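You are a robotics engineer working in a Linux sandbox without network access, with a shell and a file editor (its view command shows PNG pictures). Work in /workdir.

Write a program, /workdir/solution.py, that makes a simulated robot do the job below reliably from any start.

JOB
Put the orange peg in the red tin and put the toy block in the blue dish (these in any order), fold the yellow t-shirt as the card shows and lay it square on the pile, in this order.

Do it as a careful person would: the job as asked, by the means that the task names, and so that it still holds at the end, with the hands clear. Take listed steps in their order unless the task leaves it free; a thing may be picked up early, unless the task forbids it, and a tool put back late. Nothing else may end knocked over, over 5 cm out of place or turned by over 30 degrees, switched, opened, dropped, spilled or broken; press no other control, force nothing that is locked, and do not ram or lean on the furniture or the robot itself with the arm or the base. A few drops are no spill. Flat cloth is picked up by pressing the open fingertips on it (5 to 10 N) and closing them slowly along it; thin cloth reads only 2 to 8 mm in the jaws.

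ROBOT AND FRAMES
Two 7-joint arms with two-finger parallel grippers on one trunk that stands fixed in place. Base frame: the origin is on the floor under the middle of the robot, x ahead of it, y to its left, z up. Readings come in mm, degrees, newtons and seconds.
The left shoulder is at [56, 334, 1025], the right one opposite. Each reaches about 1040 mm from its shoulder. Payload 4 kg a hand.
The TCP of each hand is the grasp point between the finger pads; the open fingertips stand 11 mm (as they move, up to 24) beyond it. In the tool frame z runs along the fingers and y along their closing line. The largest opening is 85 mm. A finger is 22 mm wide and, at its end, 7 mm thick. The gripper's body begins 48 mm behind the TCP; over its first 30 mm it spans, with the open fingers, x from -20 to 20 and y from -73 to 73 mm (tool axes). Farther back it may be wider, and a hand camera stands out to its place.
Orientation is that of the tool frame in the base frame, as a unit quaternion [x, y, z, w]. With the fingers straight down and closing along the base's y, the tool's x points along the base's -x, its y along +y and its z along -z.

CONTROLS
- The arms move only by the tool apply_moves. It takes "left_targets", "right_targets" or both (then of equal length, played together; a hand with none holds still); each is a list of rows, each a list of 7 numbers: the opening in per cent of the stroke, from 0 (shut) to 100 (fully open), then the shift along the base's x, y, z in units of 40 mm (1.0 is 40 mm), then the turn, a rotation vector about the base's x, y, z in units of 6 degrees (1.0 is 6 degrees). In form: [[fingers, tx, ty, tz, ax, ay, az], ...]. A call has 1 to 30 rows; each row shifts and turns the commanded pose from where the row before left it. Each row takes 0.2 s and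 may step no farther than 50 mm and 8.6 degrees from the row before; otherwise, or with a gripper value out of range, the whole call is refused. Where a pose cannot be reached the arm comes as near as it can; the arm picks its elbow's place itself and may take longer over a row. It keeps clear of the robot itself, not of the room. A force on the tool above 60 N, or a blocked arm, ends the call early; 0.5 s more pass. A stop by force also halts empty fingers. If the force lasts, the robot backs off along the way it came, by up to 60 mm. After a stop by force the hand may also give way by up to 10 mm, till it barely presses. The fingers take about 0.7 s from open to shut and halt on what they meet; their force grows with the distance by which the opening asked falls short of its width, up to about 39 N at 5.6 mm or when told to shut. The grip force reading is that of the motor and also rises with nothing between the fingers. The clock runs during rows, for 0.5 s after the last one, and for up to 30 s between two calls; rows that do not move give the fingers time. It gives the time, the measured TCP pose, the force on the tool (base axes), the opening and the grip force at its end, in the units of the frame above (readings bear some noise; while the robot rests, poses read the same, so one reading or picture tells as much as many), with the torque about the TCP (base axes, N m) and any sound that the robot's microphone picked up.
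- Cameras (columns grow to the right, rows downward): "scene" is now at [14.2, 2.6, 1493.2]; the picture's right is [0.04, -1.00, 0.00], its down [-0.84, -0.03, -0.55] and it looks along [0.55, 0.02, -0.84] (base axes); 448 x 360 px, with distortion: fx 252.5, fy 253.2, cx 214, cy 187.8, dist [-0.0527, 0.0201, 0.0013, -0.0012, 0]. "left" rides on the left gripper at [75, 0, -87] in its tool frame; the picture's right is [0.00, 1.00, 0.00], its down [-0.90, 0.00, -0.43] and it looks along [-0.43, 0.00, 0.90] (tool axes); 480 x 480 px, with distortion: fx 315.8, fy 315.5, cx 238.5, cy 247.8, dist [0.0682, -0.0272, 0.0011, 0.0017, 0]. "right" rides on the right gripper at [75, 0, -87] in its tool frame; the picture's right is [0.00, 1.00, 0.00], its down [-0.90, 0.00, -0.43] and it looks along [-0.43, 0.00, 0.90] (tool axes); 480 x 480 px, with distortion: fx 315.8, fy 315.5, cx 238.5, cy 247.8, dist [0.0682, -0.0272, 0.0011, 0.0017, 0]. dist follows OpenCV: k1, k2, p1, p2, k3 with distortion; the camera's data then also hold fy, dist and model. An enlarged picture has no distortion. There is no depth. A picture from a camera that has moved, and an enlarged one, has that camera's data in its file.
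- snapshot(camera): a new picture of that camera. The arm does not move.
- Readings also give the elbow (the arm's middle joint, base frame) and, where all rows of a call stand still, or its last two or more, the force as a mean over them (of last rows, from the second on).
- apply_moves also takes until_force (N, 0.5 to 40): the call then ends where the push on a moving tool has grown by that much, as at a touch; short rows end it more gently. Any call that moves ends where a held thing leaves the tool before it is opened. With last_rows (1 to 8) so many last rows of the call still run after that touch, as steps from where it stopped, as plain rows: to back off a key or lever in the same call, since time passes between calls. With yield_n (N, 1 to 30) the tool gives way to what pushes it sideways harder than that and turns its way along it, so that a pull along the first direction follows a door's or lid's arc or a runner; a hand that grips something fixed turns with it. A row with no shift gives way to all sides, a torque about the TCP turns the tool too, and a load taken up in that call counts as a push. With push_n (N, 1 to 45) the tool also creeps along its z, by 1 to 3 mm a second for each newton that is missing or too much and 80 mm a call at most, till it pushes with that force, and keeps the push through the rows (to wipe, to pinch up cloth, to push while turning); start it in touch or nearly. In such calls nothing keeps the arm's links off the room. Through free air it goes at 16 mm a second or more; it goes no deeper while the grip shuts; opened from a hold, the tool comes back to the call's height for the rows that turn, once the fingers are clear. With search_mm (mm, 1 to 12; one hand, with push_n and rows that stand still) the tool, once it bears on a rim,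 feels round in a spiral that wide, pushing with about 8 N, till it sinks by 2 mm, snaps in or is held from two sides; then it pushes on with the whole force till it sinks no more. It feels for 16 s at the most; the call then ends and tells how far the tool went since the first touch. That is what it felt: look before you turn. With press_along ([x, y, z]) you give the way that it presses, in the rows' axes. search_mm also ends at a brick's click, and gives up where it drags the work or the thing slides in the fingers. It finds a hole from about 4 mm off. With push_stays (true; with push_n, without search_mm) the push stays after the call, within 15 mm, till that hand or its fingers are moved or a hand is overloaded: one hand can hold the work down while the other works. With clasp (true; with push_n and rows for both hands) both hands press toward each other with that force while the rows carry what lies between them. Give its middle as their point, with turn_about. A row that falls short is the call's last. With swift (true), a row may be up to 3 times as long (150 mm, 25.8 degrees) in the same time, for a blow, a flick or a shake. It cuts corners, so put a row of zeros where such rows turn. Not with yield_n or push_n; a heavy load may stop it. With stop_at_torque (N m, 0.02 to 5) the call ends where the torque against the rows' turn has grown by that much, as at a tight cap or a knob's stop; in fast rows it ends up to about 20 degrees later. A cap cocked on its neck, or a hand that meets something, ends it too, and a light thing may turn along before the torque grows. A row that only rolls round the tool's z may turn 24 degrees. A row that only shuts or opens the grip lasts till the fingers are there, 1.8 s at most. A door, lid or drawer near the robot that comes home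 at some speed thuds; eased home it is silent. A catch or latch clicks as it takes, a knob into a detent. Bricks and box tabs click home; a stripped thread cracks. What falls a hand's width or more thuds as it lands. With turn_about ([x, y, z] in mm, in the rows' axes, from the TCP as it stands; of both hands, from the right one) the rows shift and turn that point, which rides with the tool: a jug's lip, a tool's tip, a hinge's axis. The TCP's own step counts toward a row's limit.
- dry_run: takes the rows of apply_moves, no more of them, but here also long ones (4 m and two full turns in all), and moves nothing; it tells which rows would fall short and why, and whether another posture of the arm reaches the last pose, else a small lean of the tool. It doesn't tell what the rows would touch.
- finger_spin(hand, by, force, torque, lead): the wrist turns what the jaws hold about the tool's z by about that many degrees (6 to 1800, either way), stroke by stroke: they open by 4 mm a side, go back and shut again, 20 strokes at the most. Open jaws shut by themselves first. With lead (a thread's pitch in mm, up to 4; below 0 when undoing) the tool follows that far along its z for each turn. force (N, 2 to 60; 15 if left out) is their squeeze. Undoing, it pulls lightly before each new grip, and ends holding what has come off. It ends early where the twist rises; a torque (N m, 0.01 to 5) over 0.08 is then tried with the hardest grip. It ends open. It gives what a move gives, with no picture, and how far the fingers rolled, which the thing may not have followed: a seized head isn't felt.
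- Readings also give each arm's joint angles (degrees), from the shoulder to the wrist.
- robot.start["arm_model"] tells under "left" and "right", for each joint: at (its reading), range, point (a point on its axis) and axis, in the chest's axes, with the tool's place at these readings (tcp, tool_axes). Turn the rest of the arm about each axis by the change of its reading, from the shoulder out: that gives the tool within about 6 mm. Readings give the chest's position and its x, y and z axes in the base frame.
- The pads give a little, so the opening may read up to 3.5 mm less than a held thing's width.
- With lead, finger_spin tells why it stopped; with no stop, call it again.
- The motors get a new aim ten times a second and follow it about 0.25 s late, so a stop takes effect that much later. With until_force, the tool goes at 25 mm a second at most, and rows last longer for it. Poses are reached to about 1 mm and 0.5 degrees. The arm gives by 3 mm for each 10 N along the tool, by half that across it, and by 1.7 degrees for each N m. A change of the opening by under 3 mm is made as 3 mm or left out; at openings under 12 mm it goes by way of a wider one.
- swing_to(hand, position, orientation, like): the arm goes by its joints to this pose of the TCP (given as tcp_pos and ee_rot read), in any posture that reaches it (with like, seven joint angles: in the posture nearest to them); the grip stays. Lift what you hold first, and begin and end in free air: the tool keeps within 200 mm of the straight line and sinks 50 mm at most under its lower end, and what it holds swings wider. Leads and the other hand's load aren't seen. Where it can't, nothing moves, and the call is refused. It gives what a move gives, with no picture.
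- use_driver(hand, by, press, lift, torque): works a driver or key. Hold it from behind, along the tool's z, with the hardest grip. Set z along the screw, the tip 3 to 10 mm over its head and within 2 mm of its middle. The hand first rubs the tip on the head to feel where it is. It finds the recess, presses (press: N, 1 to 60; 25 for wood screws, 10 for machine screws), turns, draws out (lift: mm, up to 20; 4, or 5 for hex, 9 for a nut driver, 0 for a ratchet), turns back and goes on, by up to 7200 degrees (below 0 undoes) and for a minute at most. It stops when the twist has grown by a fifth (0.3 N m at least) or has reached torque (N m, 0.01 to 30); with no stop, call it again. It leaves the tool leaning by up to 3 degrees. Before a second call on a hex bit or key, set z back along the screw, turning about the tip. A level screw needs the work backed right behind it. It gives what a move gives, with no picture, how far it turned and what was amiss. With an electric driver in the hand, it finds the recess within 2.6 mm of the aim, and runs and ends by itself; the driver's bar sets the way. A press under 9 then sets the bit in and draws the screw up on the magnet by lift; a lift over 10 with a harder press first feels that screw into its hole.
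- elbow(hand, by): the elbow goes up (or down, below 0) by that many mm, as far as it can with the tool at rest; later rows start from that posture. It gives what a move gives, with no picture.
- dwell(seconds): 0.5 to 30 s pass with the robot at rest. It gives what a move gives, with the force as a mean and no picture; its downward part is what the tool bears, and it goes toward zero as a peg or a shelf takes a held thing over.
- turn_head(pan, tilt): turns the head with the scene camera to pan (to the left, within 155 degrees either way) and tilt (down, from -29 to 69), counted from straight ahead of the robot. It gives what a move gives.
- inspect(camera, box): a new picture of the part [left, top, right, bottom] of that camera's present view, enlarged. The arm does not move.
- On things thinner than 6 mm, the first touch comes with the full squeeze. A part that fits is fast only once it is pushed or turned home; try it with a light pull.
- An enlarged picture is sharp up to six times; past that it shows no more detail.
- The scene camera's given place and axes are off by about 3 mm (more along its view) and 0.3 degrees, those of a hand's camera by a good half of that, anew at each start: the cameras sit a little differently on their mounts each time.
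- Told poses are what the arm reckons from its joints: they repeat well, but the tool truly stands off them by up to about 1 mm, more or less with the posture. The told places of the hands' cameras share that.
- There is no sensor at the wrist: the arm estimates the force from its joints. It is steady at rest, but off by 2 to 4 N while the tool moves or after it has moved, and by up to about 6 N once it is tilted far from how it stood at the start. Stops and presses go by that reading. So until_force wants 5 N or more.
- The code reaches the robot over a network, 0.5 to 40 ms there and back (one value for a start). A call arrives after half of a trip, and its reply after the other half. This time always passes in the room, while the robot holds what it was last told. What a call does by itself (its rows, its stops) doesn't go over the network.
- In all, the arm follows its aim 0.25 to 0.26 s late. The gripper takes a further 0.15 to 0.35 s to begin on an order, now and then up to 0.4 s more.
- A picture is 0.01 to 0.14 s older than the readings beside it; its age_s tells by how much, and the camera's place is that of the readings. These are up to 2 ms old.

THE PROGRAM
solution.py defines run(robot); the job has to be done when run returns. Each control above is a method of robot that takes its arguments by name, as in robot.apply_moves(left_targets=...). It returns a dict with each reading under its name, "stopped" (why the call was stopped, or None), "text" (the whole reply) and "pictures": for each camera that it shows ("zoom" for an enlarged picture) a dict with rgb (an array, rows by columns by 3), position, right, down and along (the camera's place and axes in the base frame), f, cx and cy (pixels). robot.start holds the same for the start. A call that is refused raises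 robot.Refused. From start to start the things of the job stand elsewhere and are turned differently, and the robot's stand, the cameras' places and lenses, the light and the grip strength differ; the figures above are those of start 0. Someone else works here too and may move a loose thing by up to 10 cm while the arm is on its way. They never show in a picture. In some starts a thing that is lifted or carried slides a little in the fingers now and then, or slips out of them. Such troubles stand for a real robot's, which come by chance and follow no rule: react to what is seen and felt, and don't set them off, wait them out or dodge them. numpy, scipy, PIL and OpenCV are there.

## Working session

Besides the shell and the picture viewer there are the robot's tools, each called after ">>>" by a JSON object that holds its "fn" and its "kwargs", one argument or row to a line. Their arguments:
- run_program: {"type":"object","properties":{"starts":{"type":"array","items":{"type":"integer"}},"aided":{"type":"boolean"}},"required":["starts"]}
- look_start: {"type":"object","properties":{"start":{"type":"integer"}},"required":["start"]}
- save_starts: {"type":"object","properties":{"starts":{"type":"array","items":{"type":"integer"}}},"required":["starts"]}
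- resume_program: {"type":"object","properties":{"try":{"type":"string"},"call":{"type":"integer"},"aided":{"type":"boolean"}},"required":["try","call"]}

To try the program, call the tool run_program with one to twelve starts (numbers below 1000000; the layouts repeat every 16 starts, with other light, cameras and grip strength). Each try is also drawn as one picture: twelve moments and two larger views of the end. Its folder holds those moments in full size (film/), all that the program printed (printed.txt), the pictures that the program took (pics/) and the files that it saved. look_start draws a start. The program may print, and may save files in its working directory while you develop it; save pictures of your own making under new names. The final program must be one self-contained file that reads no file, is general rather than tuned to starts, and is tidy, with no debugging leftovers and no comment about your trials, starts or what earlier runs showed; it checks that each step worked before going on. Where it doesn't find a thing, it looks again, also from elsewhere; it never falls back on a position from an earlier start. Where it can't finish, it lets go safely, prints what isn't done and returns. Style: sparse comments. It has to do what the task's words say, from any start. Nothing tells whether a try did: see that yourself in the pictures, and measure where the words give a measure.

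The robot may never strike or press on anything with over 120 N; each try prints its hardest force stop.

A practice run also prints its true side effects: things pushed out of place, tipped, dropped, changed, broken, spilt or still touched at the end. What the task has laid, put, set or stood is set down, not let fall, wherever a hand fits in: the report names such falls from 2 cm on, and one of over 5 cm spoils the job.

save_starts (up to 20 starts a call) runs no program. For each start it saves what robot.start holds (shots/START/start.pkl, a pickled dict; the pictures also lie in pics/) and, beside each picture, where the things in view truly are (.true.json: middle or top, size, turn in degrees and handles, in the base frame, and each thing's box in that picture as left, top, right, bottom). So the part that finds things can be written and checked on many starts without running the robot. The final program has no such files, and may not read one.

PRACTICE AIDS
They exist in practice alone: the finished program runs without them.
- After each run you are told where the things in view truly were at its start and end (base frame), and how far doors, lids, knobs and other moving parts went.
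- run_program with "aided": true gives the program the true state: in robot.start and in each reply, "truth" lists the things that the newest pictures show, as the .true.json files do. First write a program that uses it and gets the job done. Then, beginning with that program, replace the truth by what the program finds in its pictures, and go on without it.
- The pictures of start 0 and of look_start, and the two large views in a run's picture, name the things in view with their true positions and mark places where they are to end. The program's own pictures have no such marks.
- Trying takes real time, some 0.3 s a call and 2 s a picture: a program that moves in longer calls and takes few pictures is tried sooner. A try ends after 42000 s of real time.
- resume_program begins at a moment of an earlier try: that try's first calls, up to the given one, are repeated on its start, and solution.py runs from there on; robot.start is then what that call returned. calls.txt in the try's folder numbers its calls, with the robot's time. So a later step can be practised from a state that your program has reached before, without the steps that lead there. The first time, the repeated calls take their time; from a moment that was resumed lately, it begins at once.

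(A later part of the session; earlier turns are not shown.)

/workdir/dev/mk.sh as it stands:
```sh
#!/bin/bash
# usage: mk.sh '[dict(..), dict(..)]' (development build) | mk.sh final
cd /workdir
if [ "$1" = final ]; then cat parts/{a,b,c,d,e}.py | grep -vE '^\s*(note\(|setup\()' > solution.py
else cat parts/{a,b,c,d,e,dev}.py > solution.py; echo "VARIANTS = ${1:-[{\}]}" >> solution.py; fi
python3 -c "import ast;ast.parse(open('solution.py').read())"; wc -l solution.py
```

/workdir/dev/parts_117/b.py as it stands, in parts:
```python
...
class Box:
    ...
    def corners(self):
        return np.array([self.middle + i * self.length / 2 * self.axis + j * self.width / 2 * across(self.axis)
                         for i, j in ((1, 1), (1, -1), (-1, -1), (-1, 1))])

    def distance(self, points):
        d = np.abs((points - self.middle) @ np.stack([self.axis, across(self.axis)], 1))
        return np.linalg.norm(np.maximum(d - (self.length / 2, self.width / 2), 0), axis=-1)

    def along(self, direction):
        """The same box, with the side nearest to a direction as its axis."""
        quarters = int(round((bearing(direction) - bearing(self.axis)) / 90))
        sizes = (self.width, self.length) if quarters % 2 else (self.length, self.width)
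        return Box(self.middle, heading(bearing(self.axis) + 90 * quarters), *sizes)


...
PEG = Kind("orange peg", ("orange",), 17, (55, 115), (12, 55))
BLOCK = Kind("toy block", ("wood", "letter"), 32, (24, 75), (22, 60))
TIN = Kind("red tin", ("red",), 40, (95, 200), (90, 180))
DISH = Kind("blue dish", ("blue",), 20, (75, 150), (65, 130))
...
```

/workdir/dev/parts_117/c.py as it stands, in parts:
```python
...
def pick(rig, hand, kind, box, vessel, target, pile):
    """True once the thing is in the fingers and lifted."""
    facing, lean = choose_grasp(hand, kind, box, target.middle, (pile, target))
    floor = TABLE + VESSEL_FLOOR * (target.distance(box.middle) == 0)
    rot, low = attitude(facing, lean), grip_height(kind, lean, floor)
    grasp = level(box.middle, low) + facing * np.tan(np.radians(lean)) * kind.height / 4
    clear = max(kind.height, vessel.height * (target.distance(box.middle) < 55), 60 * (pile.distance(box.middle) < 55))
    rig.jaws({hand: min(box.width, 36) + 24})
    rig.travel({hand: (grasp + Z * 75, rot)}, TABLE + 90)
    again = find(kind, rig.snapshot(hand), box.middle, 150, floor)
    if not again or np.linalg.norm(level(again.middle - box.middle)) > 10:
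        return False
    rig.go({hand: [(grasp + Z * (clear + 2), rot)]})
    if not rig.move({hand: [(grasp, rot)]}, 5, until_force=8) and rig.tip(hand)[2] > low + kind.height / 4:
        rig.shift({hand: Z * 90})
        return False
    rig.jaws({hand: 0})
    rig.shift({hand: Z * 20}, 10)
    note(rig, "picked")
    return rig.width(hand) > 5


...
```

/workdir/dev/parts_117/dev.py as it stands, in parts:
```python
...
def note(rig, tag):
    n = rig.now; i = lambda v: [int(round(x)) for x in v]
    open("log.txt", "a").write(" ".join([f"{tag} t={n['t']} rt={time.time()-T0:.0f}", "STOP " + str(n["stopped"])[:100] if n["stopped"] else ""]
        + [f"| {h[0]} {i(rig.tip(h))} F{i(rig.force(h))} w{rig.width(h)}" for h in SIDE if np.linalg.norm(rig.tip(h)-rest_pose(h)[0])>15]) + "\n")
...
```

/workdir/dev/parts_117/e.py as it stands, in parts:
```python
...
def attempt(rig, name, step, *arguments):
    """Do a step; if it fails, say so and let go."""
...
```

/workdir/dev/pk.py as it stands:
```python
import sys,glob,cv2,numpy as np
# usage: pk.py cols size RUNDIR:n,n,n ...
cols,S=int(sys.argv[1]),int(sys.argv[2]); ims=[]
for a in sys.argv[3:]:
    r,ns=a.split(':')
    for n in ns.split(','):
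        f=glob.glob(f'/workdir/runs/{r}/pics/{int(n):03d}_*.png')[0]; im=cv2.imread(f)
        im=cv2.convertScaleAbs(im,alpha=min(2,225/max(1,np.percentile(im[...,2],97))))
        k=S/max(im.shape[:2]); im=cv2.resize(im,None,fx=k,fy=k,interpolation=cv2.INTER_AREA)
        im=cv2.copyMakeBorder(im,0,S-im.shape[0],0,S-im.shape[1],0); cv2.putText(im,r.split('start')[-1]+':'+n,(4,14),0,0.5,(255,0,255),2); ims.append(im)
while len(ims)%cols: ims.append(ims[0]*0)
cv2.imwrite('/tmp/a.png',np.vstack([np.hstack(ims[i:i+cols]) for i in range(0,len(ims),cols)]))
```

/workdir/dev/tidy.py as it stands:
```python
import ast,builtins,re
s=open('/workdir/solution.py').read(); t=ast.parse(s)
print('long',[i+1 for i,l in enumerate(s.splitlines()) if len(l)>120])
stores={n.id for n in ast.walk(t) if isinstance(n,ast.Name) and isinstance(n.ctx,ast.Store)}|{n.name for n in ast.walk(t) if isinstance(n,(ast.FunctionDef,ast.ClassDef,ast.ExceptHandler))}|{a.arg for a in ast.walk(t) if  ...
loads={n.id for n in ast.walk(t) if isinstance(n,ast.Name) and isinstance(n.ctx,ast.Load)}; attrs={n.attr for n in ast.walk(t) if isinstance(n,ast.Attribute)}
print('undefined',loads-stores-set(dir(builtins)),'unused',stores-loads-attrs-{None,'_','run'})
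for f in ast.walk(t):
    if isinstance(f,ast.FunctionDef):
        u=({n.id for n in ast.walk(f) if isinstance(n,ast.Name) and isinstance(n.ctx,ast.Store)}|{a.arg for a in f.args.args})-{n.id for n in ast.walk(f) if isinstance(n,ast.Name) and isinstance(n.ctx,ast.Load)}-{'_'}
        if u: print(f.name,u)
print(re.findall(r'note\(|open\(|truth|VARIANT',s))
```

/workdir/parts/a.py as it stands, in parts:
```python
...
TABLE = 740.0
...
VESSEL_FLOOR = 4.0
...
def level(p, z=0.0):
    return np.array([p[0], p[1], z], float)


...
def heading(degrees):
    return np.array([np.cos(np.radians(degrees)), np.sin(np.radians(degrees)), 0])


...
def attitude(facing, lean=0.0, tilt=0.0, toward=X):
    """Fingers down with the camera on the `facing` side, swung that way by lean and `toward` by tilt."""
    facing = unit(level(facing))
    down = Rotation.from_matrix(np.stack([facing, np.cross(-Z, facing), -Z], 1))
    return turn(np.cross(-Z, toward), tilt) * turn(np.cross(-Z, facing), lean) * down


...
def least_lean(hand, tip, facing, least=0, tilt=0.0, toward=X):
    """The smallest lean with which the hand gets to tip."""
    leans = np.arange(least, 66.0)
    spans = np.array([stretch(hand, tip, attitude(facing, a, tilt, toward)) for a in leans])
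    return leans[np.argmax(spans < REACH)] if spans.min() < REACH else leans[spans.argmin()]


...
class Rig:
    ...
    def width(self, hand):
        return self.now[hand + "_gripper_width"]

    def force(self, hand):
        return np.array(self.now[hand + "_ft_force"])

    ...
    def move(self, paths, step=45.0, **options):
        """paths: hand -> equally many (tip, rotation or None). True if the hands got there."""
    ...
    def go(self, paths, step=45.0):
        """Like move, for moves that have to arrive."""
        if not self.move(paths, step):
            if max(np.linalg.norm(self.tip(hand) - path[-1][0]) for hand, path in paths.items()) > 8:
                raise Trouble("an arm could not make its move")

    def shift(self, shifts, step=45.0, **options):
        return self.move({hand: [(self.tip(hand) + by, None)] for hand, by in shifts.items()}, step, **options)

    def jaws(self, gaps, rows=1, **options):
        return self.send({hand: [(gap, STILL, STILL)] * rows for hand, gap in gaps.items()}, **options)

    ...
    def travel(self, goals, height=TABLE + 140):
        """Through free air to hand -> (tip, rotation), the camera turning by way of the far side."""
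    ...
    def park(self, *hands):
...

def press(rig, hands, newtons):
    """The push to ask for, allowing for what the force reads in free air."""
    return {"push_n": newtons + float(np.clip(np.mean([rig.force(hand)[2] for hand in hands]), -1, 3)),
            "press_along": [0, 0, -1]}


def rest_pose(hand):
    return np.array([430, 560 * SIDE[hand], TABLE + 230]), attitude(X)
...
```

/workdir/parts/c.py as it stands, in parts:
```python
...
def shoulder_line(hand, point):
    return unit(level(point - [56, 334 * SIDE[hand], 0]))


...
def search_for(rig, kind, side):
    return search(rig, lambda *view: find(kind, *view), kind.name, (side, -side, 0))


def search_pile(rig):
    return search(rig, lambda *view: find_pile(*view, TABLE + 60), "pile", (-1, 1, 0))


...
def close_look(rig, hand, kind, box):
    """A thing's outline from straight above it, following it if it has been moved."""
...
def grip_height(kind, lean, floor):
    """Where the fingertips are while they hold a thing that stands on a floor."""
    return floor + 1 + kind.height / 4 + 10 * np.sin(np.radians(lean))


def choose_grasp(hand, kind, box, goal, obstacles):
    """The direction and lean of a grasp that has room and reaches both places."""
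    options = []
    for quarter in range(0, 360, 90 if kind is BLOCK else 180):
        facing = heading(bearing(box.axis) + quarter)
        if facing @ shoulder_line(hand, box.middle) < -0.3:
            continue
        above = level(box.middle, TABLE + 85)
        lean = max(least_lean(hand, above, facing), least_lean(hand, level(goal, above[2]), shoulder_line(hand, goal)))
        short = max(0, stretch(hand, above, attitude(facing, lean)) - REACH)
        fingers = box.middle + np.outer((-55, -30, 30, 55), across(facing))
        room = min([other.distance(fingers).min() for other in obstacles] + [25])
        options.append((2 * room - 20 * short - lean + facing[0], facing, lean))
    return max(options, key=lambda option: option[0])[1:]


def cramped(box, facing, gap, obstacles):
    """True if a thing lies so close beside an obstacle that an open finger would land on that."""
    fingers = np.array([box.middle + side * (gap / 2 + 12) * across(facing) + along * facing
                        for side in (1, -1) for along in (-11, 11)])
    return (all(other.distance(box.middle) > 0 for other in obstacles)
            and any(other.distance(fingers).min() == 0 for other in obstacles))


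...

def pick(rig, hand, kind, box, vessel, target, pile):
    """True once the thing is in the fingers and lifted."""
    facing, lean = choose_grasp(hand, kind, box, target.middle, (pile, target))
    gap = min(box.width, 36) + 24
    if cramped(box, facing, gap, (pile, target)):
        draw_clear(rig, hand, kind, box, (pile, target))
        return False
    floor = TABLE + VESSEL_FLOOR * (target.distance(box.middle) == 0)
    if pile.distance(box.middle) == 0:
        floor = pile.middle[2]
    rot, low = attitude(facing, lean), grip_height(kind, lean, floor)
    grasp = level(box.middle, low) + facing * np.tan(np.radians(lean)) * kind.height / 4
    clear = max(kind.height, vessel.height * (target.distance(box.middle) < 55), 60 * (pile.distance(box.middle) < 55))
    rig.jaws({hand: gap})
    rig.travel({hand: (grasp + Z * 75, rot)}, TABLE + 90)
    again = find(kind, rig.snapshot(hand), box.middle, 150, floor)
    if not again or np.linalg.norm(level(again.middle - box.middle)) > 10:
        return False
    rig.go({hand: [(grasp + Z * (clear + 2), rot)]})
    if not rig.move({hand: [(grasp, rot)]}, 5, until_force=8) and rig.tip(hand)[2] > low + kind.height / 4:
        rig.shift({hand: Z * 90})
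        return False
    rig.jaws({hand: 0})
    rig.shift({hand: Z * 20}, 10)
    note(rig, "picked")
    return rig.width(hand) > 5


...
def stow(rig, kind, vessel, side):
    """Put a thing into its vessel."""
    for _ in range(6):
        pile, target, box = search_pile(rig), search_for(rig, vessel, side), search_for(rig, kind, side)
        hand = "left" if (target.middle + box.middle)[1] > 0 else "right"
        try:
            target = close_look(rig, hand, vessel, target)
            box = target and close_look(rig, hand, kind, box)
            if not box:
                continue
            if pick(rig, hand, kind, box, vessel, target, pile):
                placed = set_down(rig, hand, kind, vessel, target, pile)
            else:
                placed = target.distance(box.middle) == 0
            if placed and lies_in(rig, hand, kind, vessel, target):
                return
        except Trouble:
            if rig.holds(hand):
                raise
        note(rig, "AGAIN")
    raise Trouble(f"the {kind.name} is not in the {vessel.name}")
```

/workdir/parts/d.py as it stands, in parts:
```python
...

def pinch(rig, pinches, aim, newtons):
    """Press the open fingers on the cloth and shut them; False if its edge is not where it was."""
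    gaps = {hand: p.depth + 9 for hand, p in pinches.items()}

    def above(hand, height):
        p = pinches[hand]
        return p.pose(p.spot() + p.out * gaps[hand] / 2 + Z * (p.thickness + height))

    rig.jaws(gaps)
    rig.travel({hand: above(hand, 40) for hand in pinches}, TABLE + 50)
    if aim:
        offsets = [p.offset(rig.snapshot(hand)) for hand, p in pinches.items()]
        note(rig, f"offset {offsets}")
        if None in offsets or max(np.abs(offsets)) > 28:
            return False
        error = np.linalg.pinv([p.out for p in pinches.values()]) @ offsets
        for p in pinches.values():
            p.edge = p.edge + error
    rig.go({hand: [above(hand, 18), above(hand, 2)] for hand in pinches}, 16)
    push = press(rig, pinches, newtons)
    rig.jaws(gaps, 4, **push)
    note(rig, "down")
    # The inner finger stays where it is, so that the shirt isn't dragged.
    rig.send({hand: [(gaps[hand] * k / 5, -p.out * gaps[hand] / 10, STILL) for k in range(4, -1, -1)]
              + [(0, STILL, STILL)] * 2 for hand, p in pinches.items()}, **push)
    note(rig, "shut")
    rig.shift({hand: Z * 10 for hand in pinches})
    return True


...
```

View /tmp/a.png

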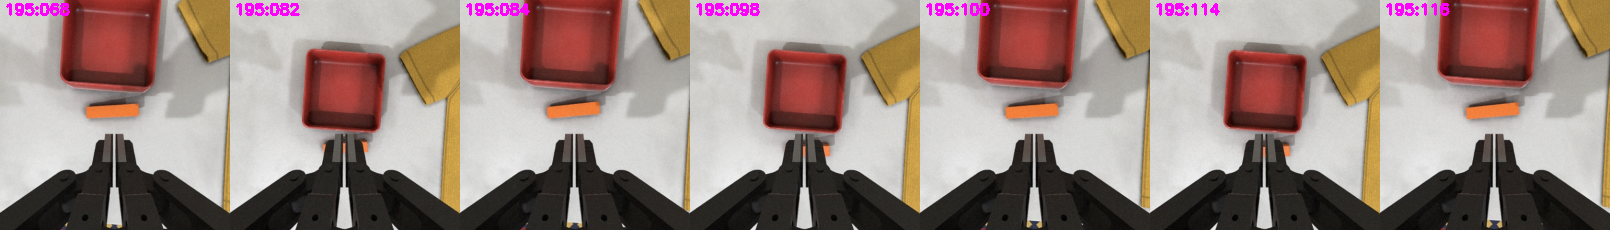

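```bash
cd /workdir && cp dev/parts_117/a.py parts/a.py && cp dev/parts_117/c.py parts/c.py && python3 - <<'E'
def sub(f, a, b):
    s = open(f).read(); assert s.count(a) == 1, (f, a, s.count(a)); open(f, 'w').write(s.replace(a, b))
sub('parts/d.py', '''def pinch(rig, pinches, aim, newtons):''', '''def press(rig, hands, newtons):
    """The push to ask for, allowing for what the force reads in free air."""
    return {"push_n": newtons + float(np.clip(np.mean([rig.force(hand)[2] for hand in hands]), -1, 3)),
            "press_along": [0, 0, -1]}


def pinch(rig, pinches, aim, newtons):''')
c='parts/c.py'
sub(c, '''def choose_grasp(''', '''def opening(box):
    return min(box.width, 36) + 24


def choose_grasp(''')
sub(c, '''def pick(rig, hand, kind, box, vessel, target, pile):
    """True once the thing is in the fingers and lifted."""
    facing, lean = choose_grasp(hand, kind, box, target.middle, (pile, target))
    floor = TABLE + VESSEL_FLOOR * (target.distance(box.middle) == 0)
''', '''def cramped(hand, kind, box, target, pile):
    """True if a thing lies so close beside its vessel that an open finger would land on the rim."""
    facing, _ = choose_grasp(hand, kind, box, target.middle, (pile, target))
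    fingers = Box(box.middle, facing, 22, opening(box) + 24)
    return target.distance(box.middle) > 0 and target.distance(fingers.corners()).min() == 0


def make_room(rig, hand, vessel, target, box):
    """Ease a vessel 3 cm away from a thing, with the fingers inside it."""
    target = target.along(target.middle - box.middle)
    facing = target.axis if target.axis @ shoulder_line(hand, target.middle) > 0 else -target.axis
    inside = level(target.middle, TABLE + vessel.height - 9)
    end = inside + (target.length / 2 + 15) * target.axis
    rot = attitude(facing, max(least_lean(hand, spot, facing) for spot in (inside + Z * 50, end)))
    rig.jaws({hand: 30})
    rig.travel({hand: (inside + Z * 50, rot)}, TABLE + 90)
    if rig.move({hand: [(inside, rot)]}, 5, until_force=8):
        rig.move({hand: [(end, rot)]}, 5, until_force=10)
    note(rig, "room made")
    rig.go({hand: [(inside + Z * 5, rot), (inside + Z * 50, rot)]}, 20)


def pick(rig, hand, kind, box, vessel, target, pile):
    """True once the thing is in the fingers and lifted."""
    facing, lean = choose_grasp(hand, kind, box, target.middle, (pile, target))
    floor = TABLE + VESSEL_FLOOR * (target.distance(box.middle) == 0)
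    if pile.distance(box.middle) == 0:
        floor = pile.middle[2]
''')
sub(c, 'rig.jaws({hand: min(box.width, 36) + 24})', 'rig.jaws({hand: opening(box)})')
sub(c, '''    """Put a thing into its vessel."""
''', '''    """Put a thing into its vessel."""
    room_made = False
''')
sub(c, '''                continue
            if pick(''', '''                continue
            if not room_made and cramped(hand, kind, box, target, pile):
                room_made = True
                make_room(rig, hand, vessel, target, box)
                continue
            if pick(''')
E
dev/h.sh <<'E'
def put(rig, where, facing, floor=TABLE):
    H = "right"
    pile, target, box = search_pile(rig), search_for(rig, DISH, -1), search_for(rig, BLOCK, -1)
    target = close_look(rig, H, DISH, target); box = close_look(rig, H, BLOCK, box)
    print("test pick", pick(rig, H, BLOCK, box, DISH, target, pile))
    lean = np.degrees(np.arccos(min(1, -rig.rot(H).apply(Z)[2]))); rot = attitude(heading(facing), lean)
    low = grip_height(BLOCK, lean, floor)
    rig.travel({H: (level(where, low + 50), rot)}, low + 80)
    rig.move({H: [(level(where, low - 5), rot)]}, 4, until_force=6)
    rig.jaws({H: rig.width(H) + 8}, 3); rig.shift({H: Z * 60}, 10)
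def exp(rig):
    attempt(rig, "peg", stow, PEG, TIN, 1)
    put(rig, np.array([745, -285, 0]), 42)
    attempt(rig, "block beside dish", stow, BLOCK, DISH, -1)
    put(rig, np.array([630, -290, 0]), 20, TABLE + 58)
    attempt(rig, "block on pile", stow, BLOCK, DISH, -1)
    rig.park()
E
```

```text
(no output)
```

>>> {"fn": "resume_program", "kwargs": {
  "try": "117_start195",
  "call": 22
}}

```text
start 195: the program ran to its end; ended at 229 s after 144 calls; force stops 0; side effects: none; picture: runs/128_start195/film.png
truly, at the start (base frame, mm): orange peg middle [500.0, 358.0, 748.0], turned 108.0 degrees; red tin top [705.0, 385.0, 744.0], turned -90.0 degrees; toy block middle [663.0, -162.0, 756.0], turned 6.0 degrees; blue dish top [745.0, -370.0, 744.0], turned -90.0 degrees; yellow t-shirt middle [688.0, 54.0, 742.0], its own corners (two of the hem, then the upper outer ends) [[482.0, 203.0, 742.0], [484.0, -98.0, 743.0], [790.0, -176.0, 743.0], [787.0, 285.0, 743.0]], the middle of its top edge [868.0, 55.0, 742.0], 100% lying open; folded green t-shirt middle [580.0, -330.0, 791.0], turned -90.0 degrees; red tin middle [705.0, 385.0, 760.0], turned -90.0 degrees; folded cream t-shirt middle [582.0, -325.0, 770.0], turned -89.0 degrees; folded blue t-shirt middle [577.0, -331.0, 750.0], turned -91.0 degrees; blue dish middle [745.0, -370.0, 750.0], turned -90.0 degrees
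truly, at the end (base frame, mm): orange peg middle [740.0, 384.0, 752.0], turned -176.0 degrees; red tin top [740.0, 385.0, 744.0], turned -90.0 degrees; toy block middle [736.0, -403.0, 760.0], turned 84.0 degrees; blue dish top [745.0, -403.0, 744.0], turned -90.0 degrees; yellow t-shirt middle [688.0, 54.0, 742.0], its own corners (two of the hem, then the upper outer ends) [[482.0, 203.0, 742.0], [484.0, -98.0, 743.0], [790.0, -176.0, 743.0], [787.0, 285.0, 743.0]], the middle of its top edge [868.0, 55.0, 742.0], 100% lying open; folded green t-shirt middle [581.0, -330.0, 791.0], turned -90.0 degrees; folded cream t-shirt middle [582.0, -325.0, 770.0], turned -89.0 degrees; folded blue t-shirt middle [577.0, -331.0, 750.0], turned -91.0 degrees; blue dish middle [745.0, -403.0, 750.0], turned -90.0 degrees; red tin middle [740.0, 385.0, 760.0], turned -90.0 degrees
test pick True
test pick True
```

```bash
cd /workdir && cp dev/final_117.py solution.py; r=$(ls runs | tail -1); cut -c1-140 runs/$r/log.txt; n=$(ls runs/$r/pics | grep -E '(left|right).png' | cut -c1-3 | awk '$1>26' | paste -sd,); python3 dev/pk.py 11 145 $r:$n && echo $r
```

```text
room made t=49.9 rt=16  | l [786, 385, 771] F[2, -1, -1] w30.1
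picked t=69.1 rt=34  | l [620, 376, 765] F[1, 0, -1] w16.7
vessel 7 t=72.6 rt=38  | l [741, 383, 817] F[2, -1, 0] w16.7
picked t=104.4 rt=68  | r [665, -163, 769] F[0, 1, -2] w31.9
room made t=133.3 rt=95  | r [744, -439, 751] F[1, 1, 0] w29.4
picked t=153.2 rt=112  | r [744, -288, 767] F[1, 0, -3] w31.9
vessel 3 t=155.4 rt=115  | r [744, -404, 801] F[0, 0, -1] w31.9
picked t=182.0 rt=140  | r [742, -405, 769] F[0, 1, -3] w31.9
picked t=213.6 rt=174  | r [641, -292, 829] F[0, 1, -2] w31.9
vessel 2 t=215.3 rt=177  | r [746, -404, 804] F[0, 1, 0] w31.9
128_start195
```

View /tmp/a.png

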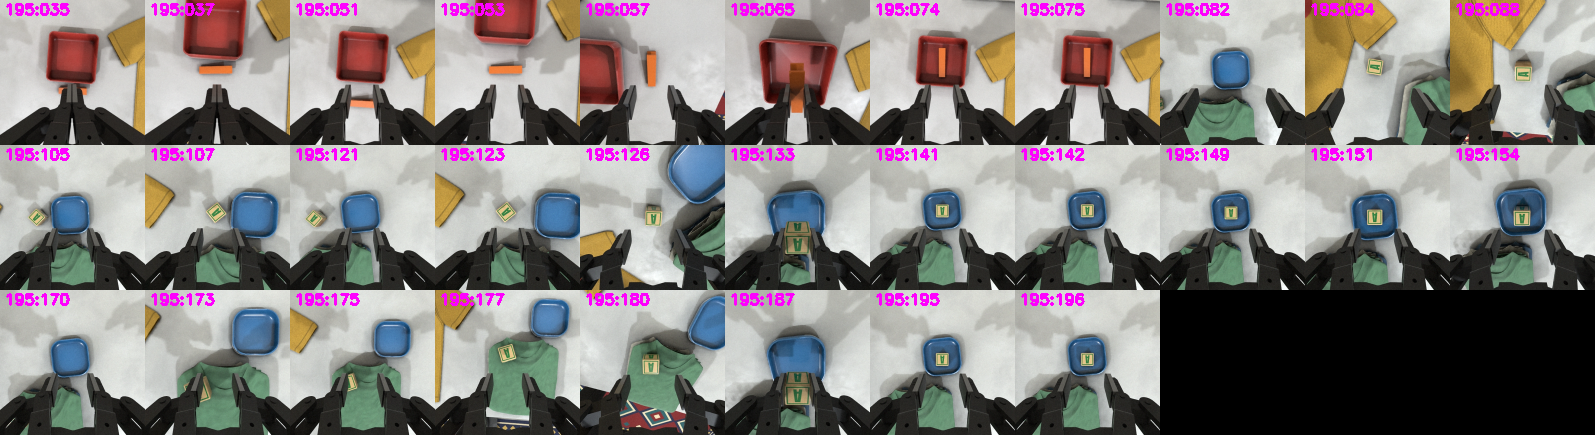

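```bash
cd /workdir && dev/mk.sh final && python3 dev/tidy.py; cp solution.py dev/final_129.py; rm -rf dev/parts_129; cp -r parts dev/parts_129; wc solution.py; diff dev/final_117.py solution.py
```

```text
1302 solution.py
long []
undefined set() unused {'NECK', 'HEM_CORNER', '__init__', 'ARMPIT'}
[]
 1302  7590 58275 solution.py
557a558,561
> def opening(box):
>     return min(box.width, 36) + 24
> 
> 
573a578,598
> def cramped(hand, kind, box, target, pile):
>     """True if a thing lies so close beside its vessel that an open finger would land on the rim."""
>     facing, _ = choose_grasp(hand, kind, box, target.middle, (pile, target))
>     fingers = Box(box.middle, facing, 22, opening(box) + 24)
>     return target.distance(box.middle) > 0 and target.distance(fingers.corners()).min() == 0
> 
> 
> def make_room(rig, hand, vessel, target, box):
>     """Ease a vessel 3 cm away from a thing, with the fingers inside it."""
>     target = target.along(target.middle - box.middle)
>     facing = target.axis if target.axis @ shoulder_line(hand, target.middle) > 0 else -target.axis
>     inside = level(target.middle, TABLE + vessel.height - 9)
>     end = inside + (target.length / 2 + 15) * target.axis
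>     rot = attitude(facing, max(least_lean(hand, spot, facing) for spot in (inside + Z * 50, end)))
>     rig.jaws({hand: 30})
>     rig.travel({hand: (inside + Z * 50, rot)}, TABLE + 90)
>     if rig.move({hand: [(inside, rot)]}, 5, until_force=8):
>         rig.move({hand: [(end, rot)]}, 5, until_force=10)
>     rig.go({hand: [(inside + Z * 5, rot), (inside + Z * 50, rot)]}, 20)
> 
> 
577a603,604
>     if pile.distance(box.middle) == 0:
>         floor = pile.middle[2]
581c608
<     rig.jaws({hand: min(box.width, 36) + 24})
---
>     rig.jaws({hand: opening(box)})
626a654
>     room_made = False
634a663,666
>             if not room_made and cramped(hand, kind, box, target, pile):
>                 room_made = True
>                 make_room(rig, hand, vessel, target, box)
>                 continue
729,730c761,762
< def take(rig, pinches, aim=True, newtons=7, wanted=0):
<     """Pinch the cloth's edge with each hand, and again with one that holds nothing or less than `wanted`."""
---
> def take(rig, pinches, aim=True, newtons=7):
>     """Pinch the cloth's edge with each hand, and again with one that holds nothing."""
734c766
<     for least in (wanted, wanted, 0, 0):
---
>     for _ in range(4):
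737c769
<         empty = {hand: p for hand, p in pinches.items() if not rig.holds(hand) or rig.width(hand) < least}
---
>         empty = {hand: p for hand, p in pinches.items() if not rig.holds(hand)}
1027c1059
<         pinches = end_pinches(box, cloth, 1, band=50, apart=130, slant=slant, lean=38, depth=26, tilt=3, thickness=6)
---
>         pinches = end_pinches(box, cloth, 1, band=50, apart=130, slant=slant, lean=38, depth=26, tilt=6, thickness=6)
1030c1062
<     if not take(rig, pinches, aim=False, wanted=2):
---
>     if not take(rig, pinches, aim=False):
```

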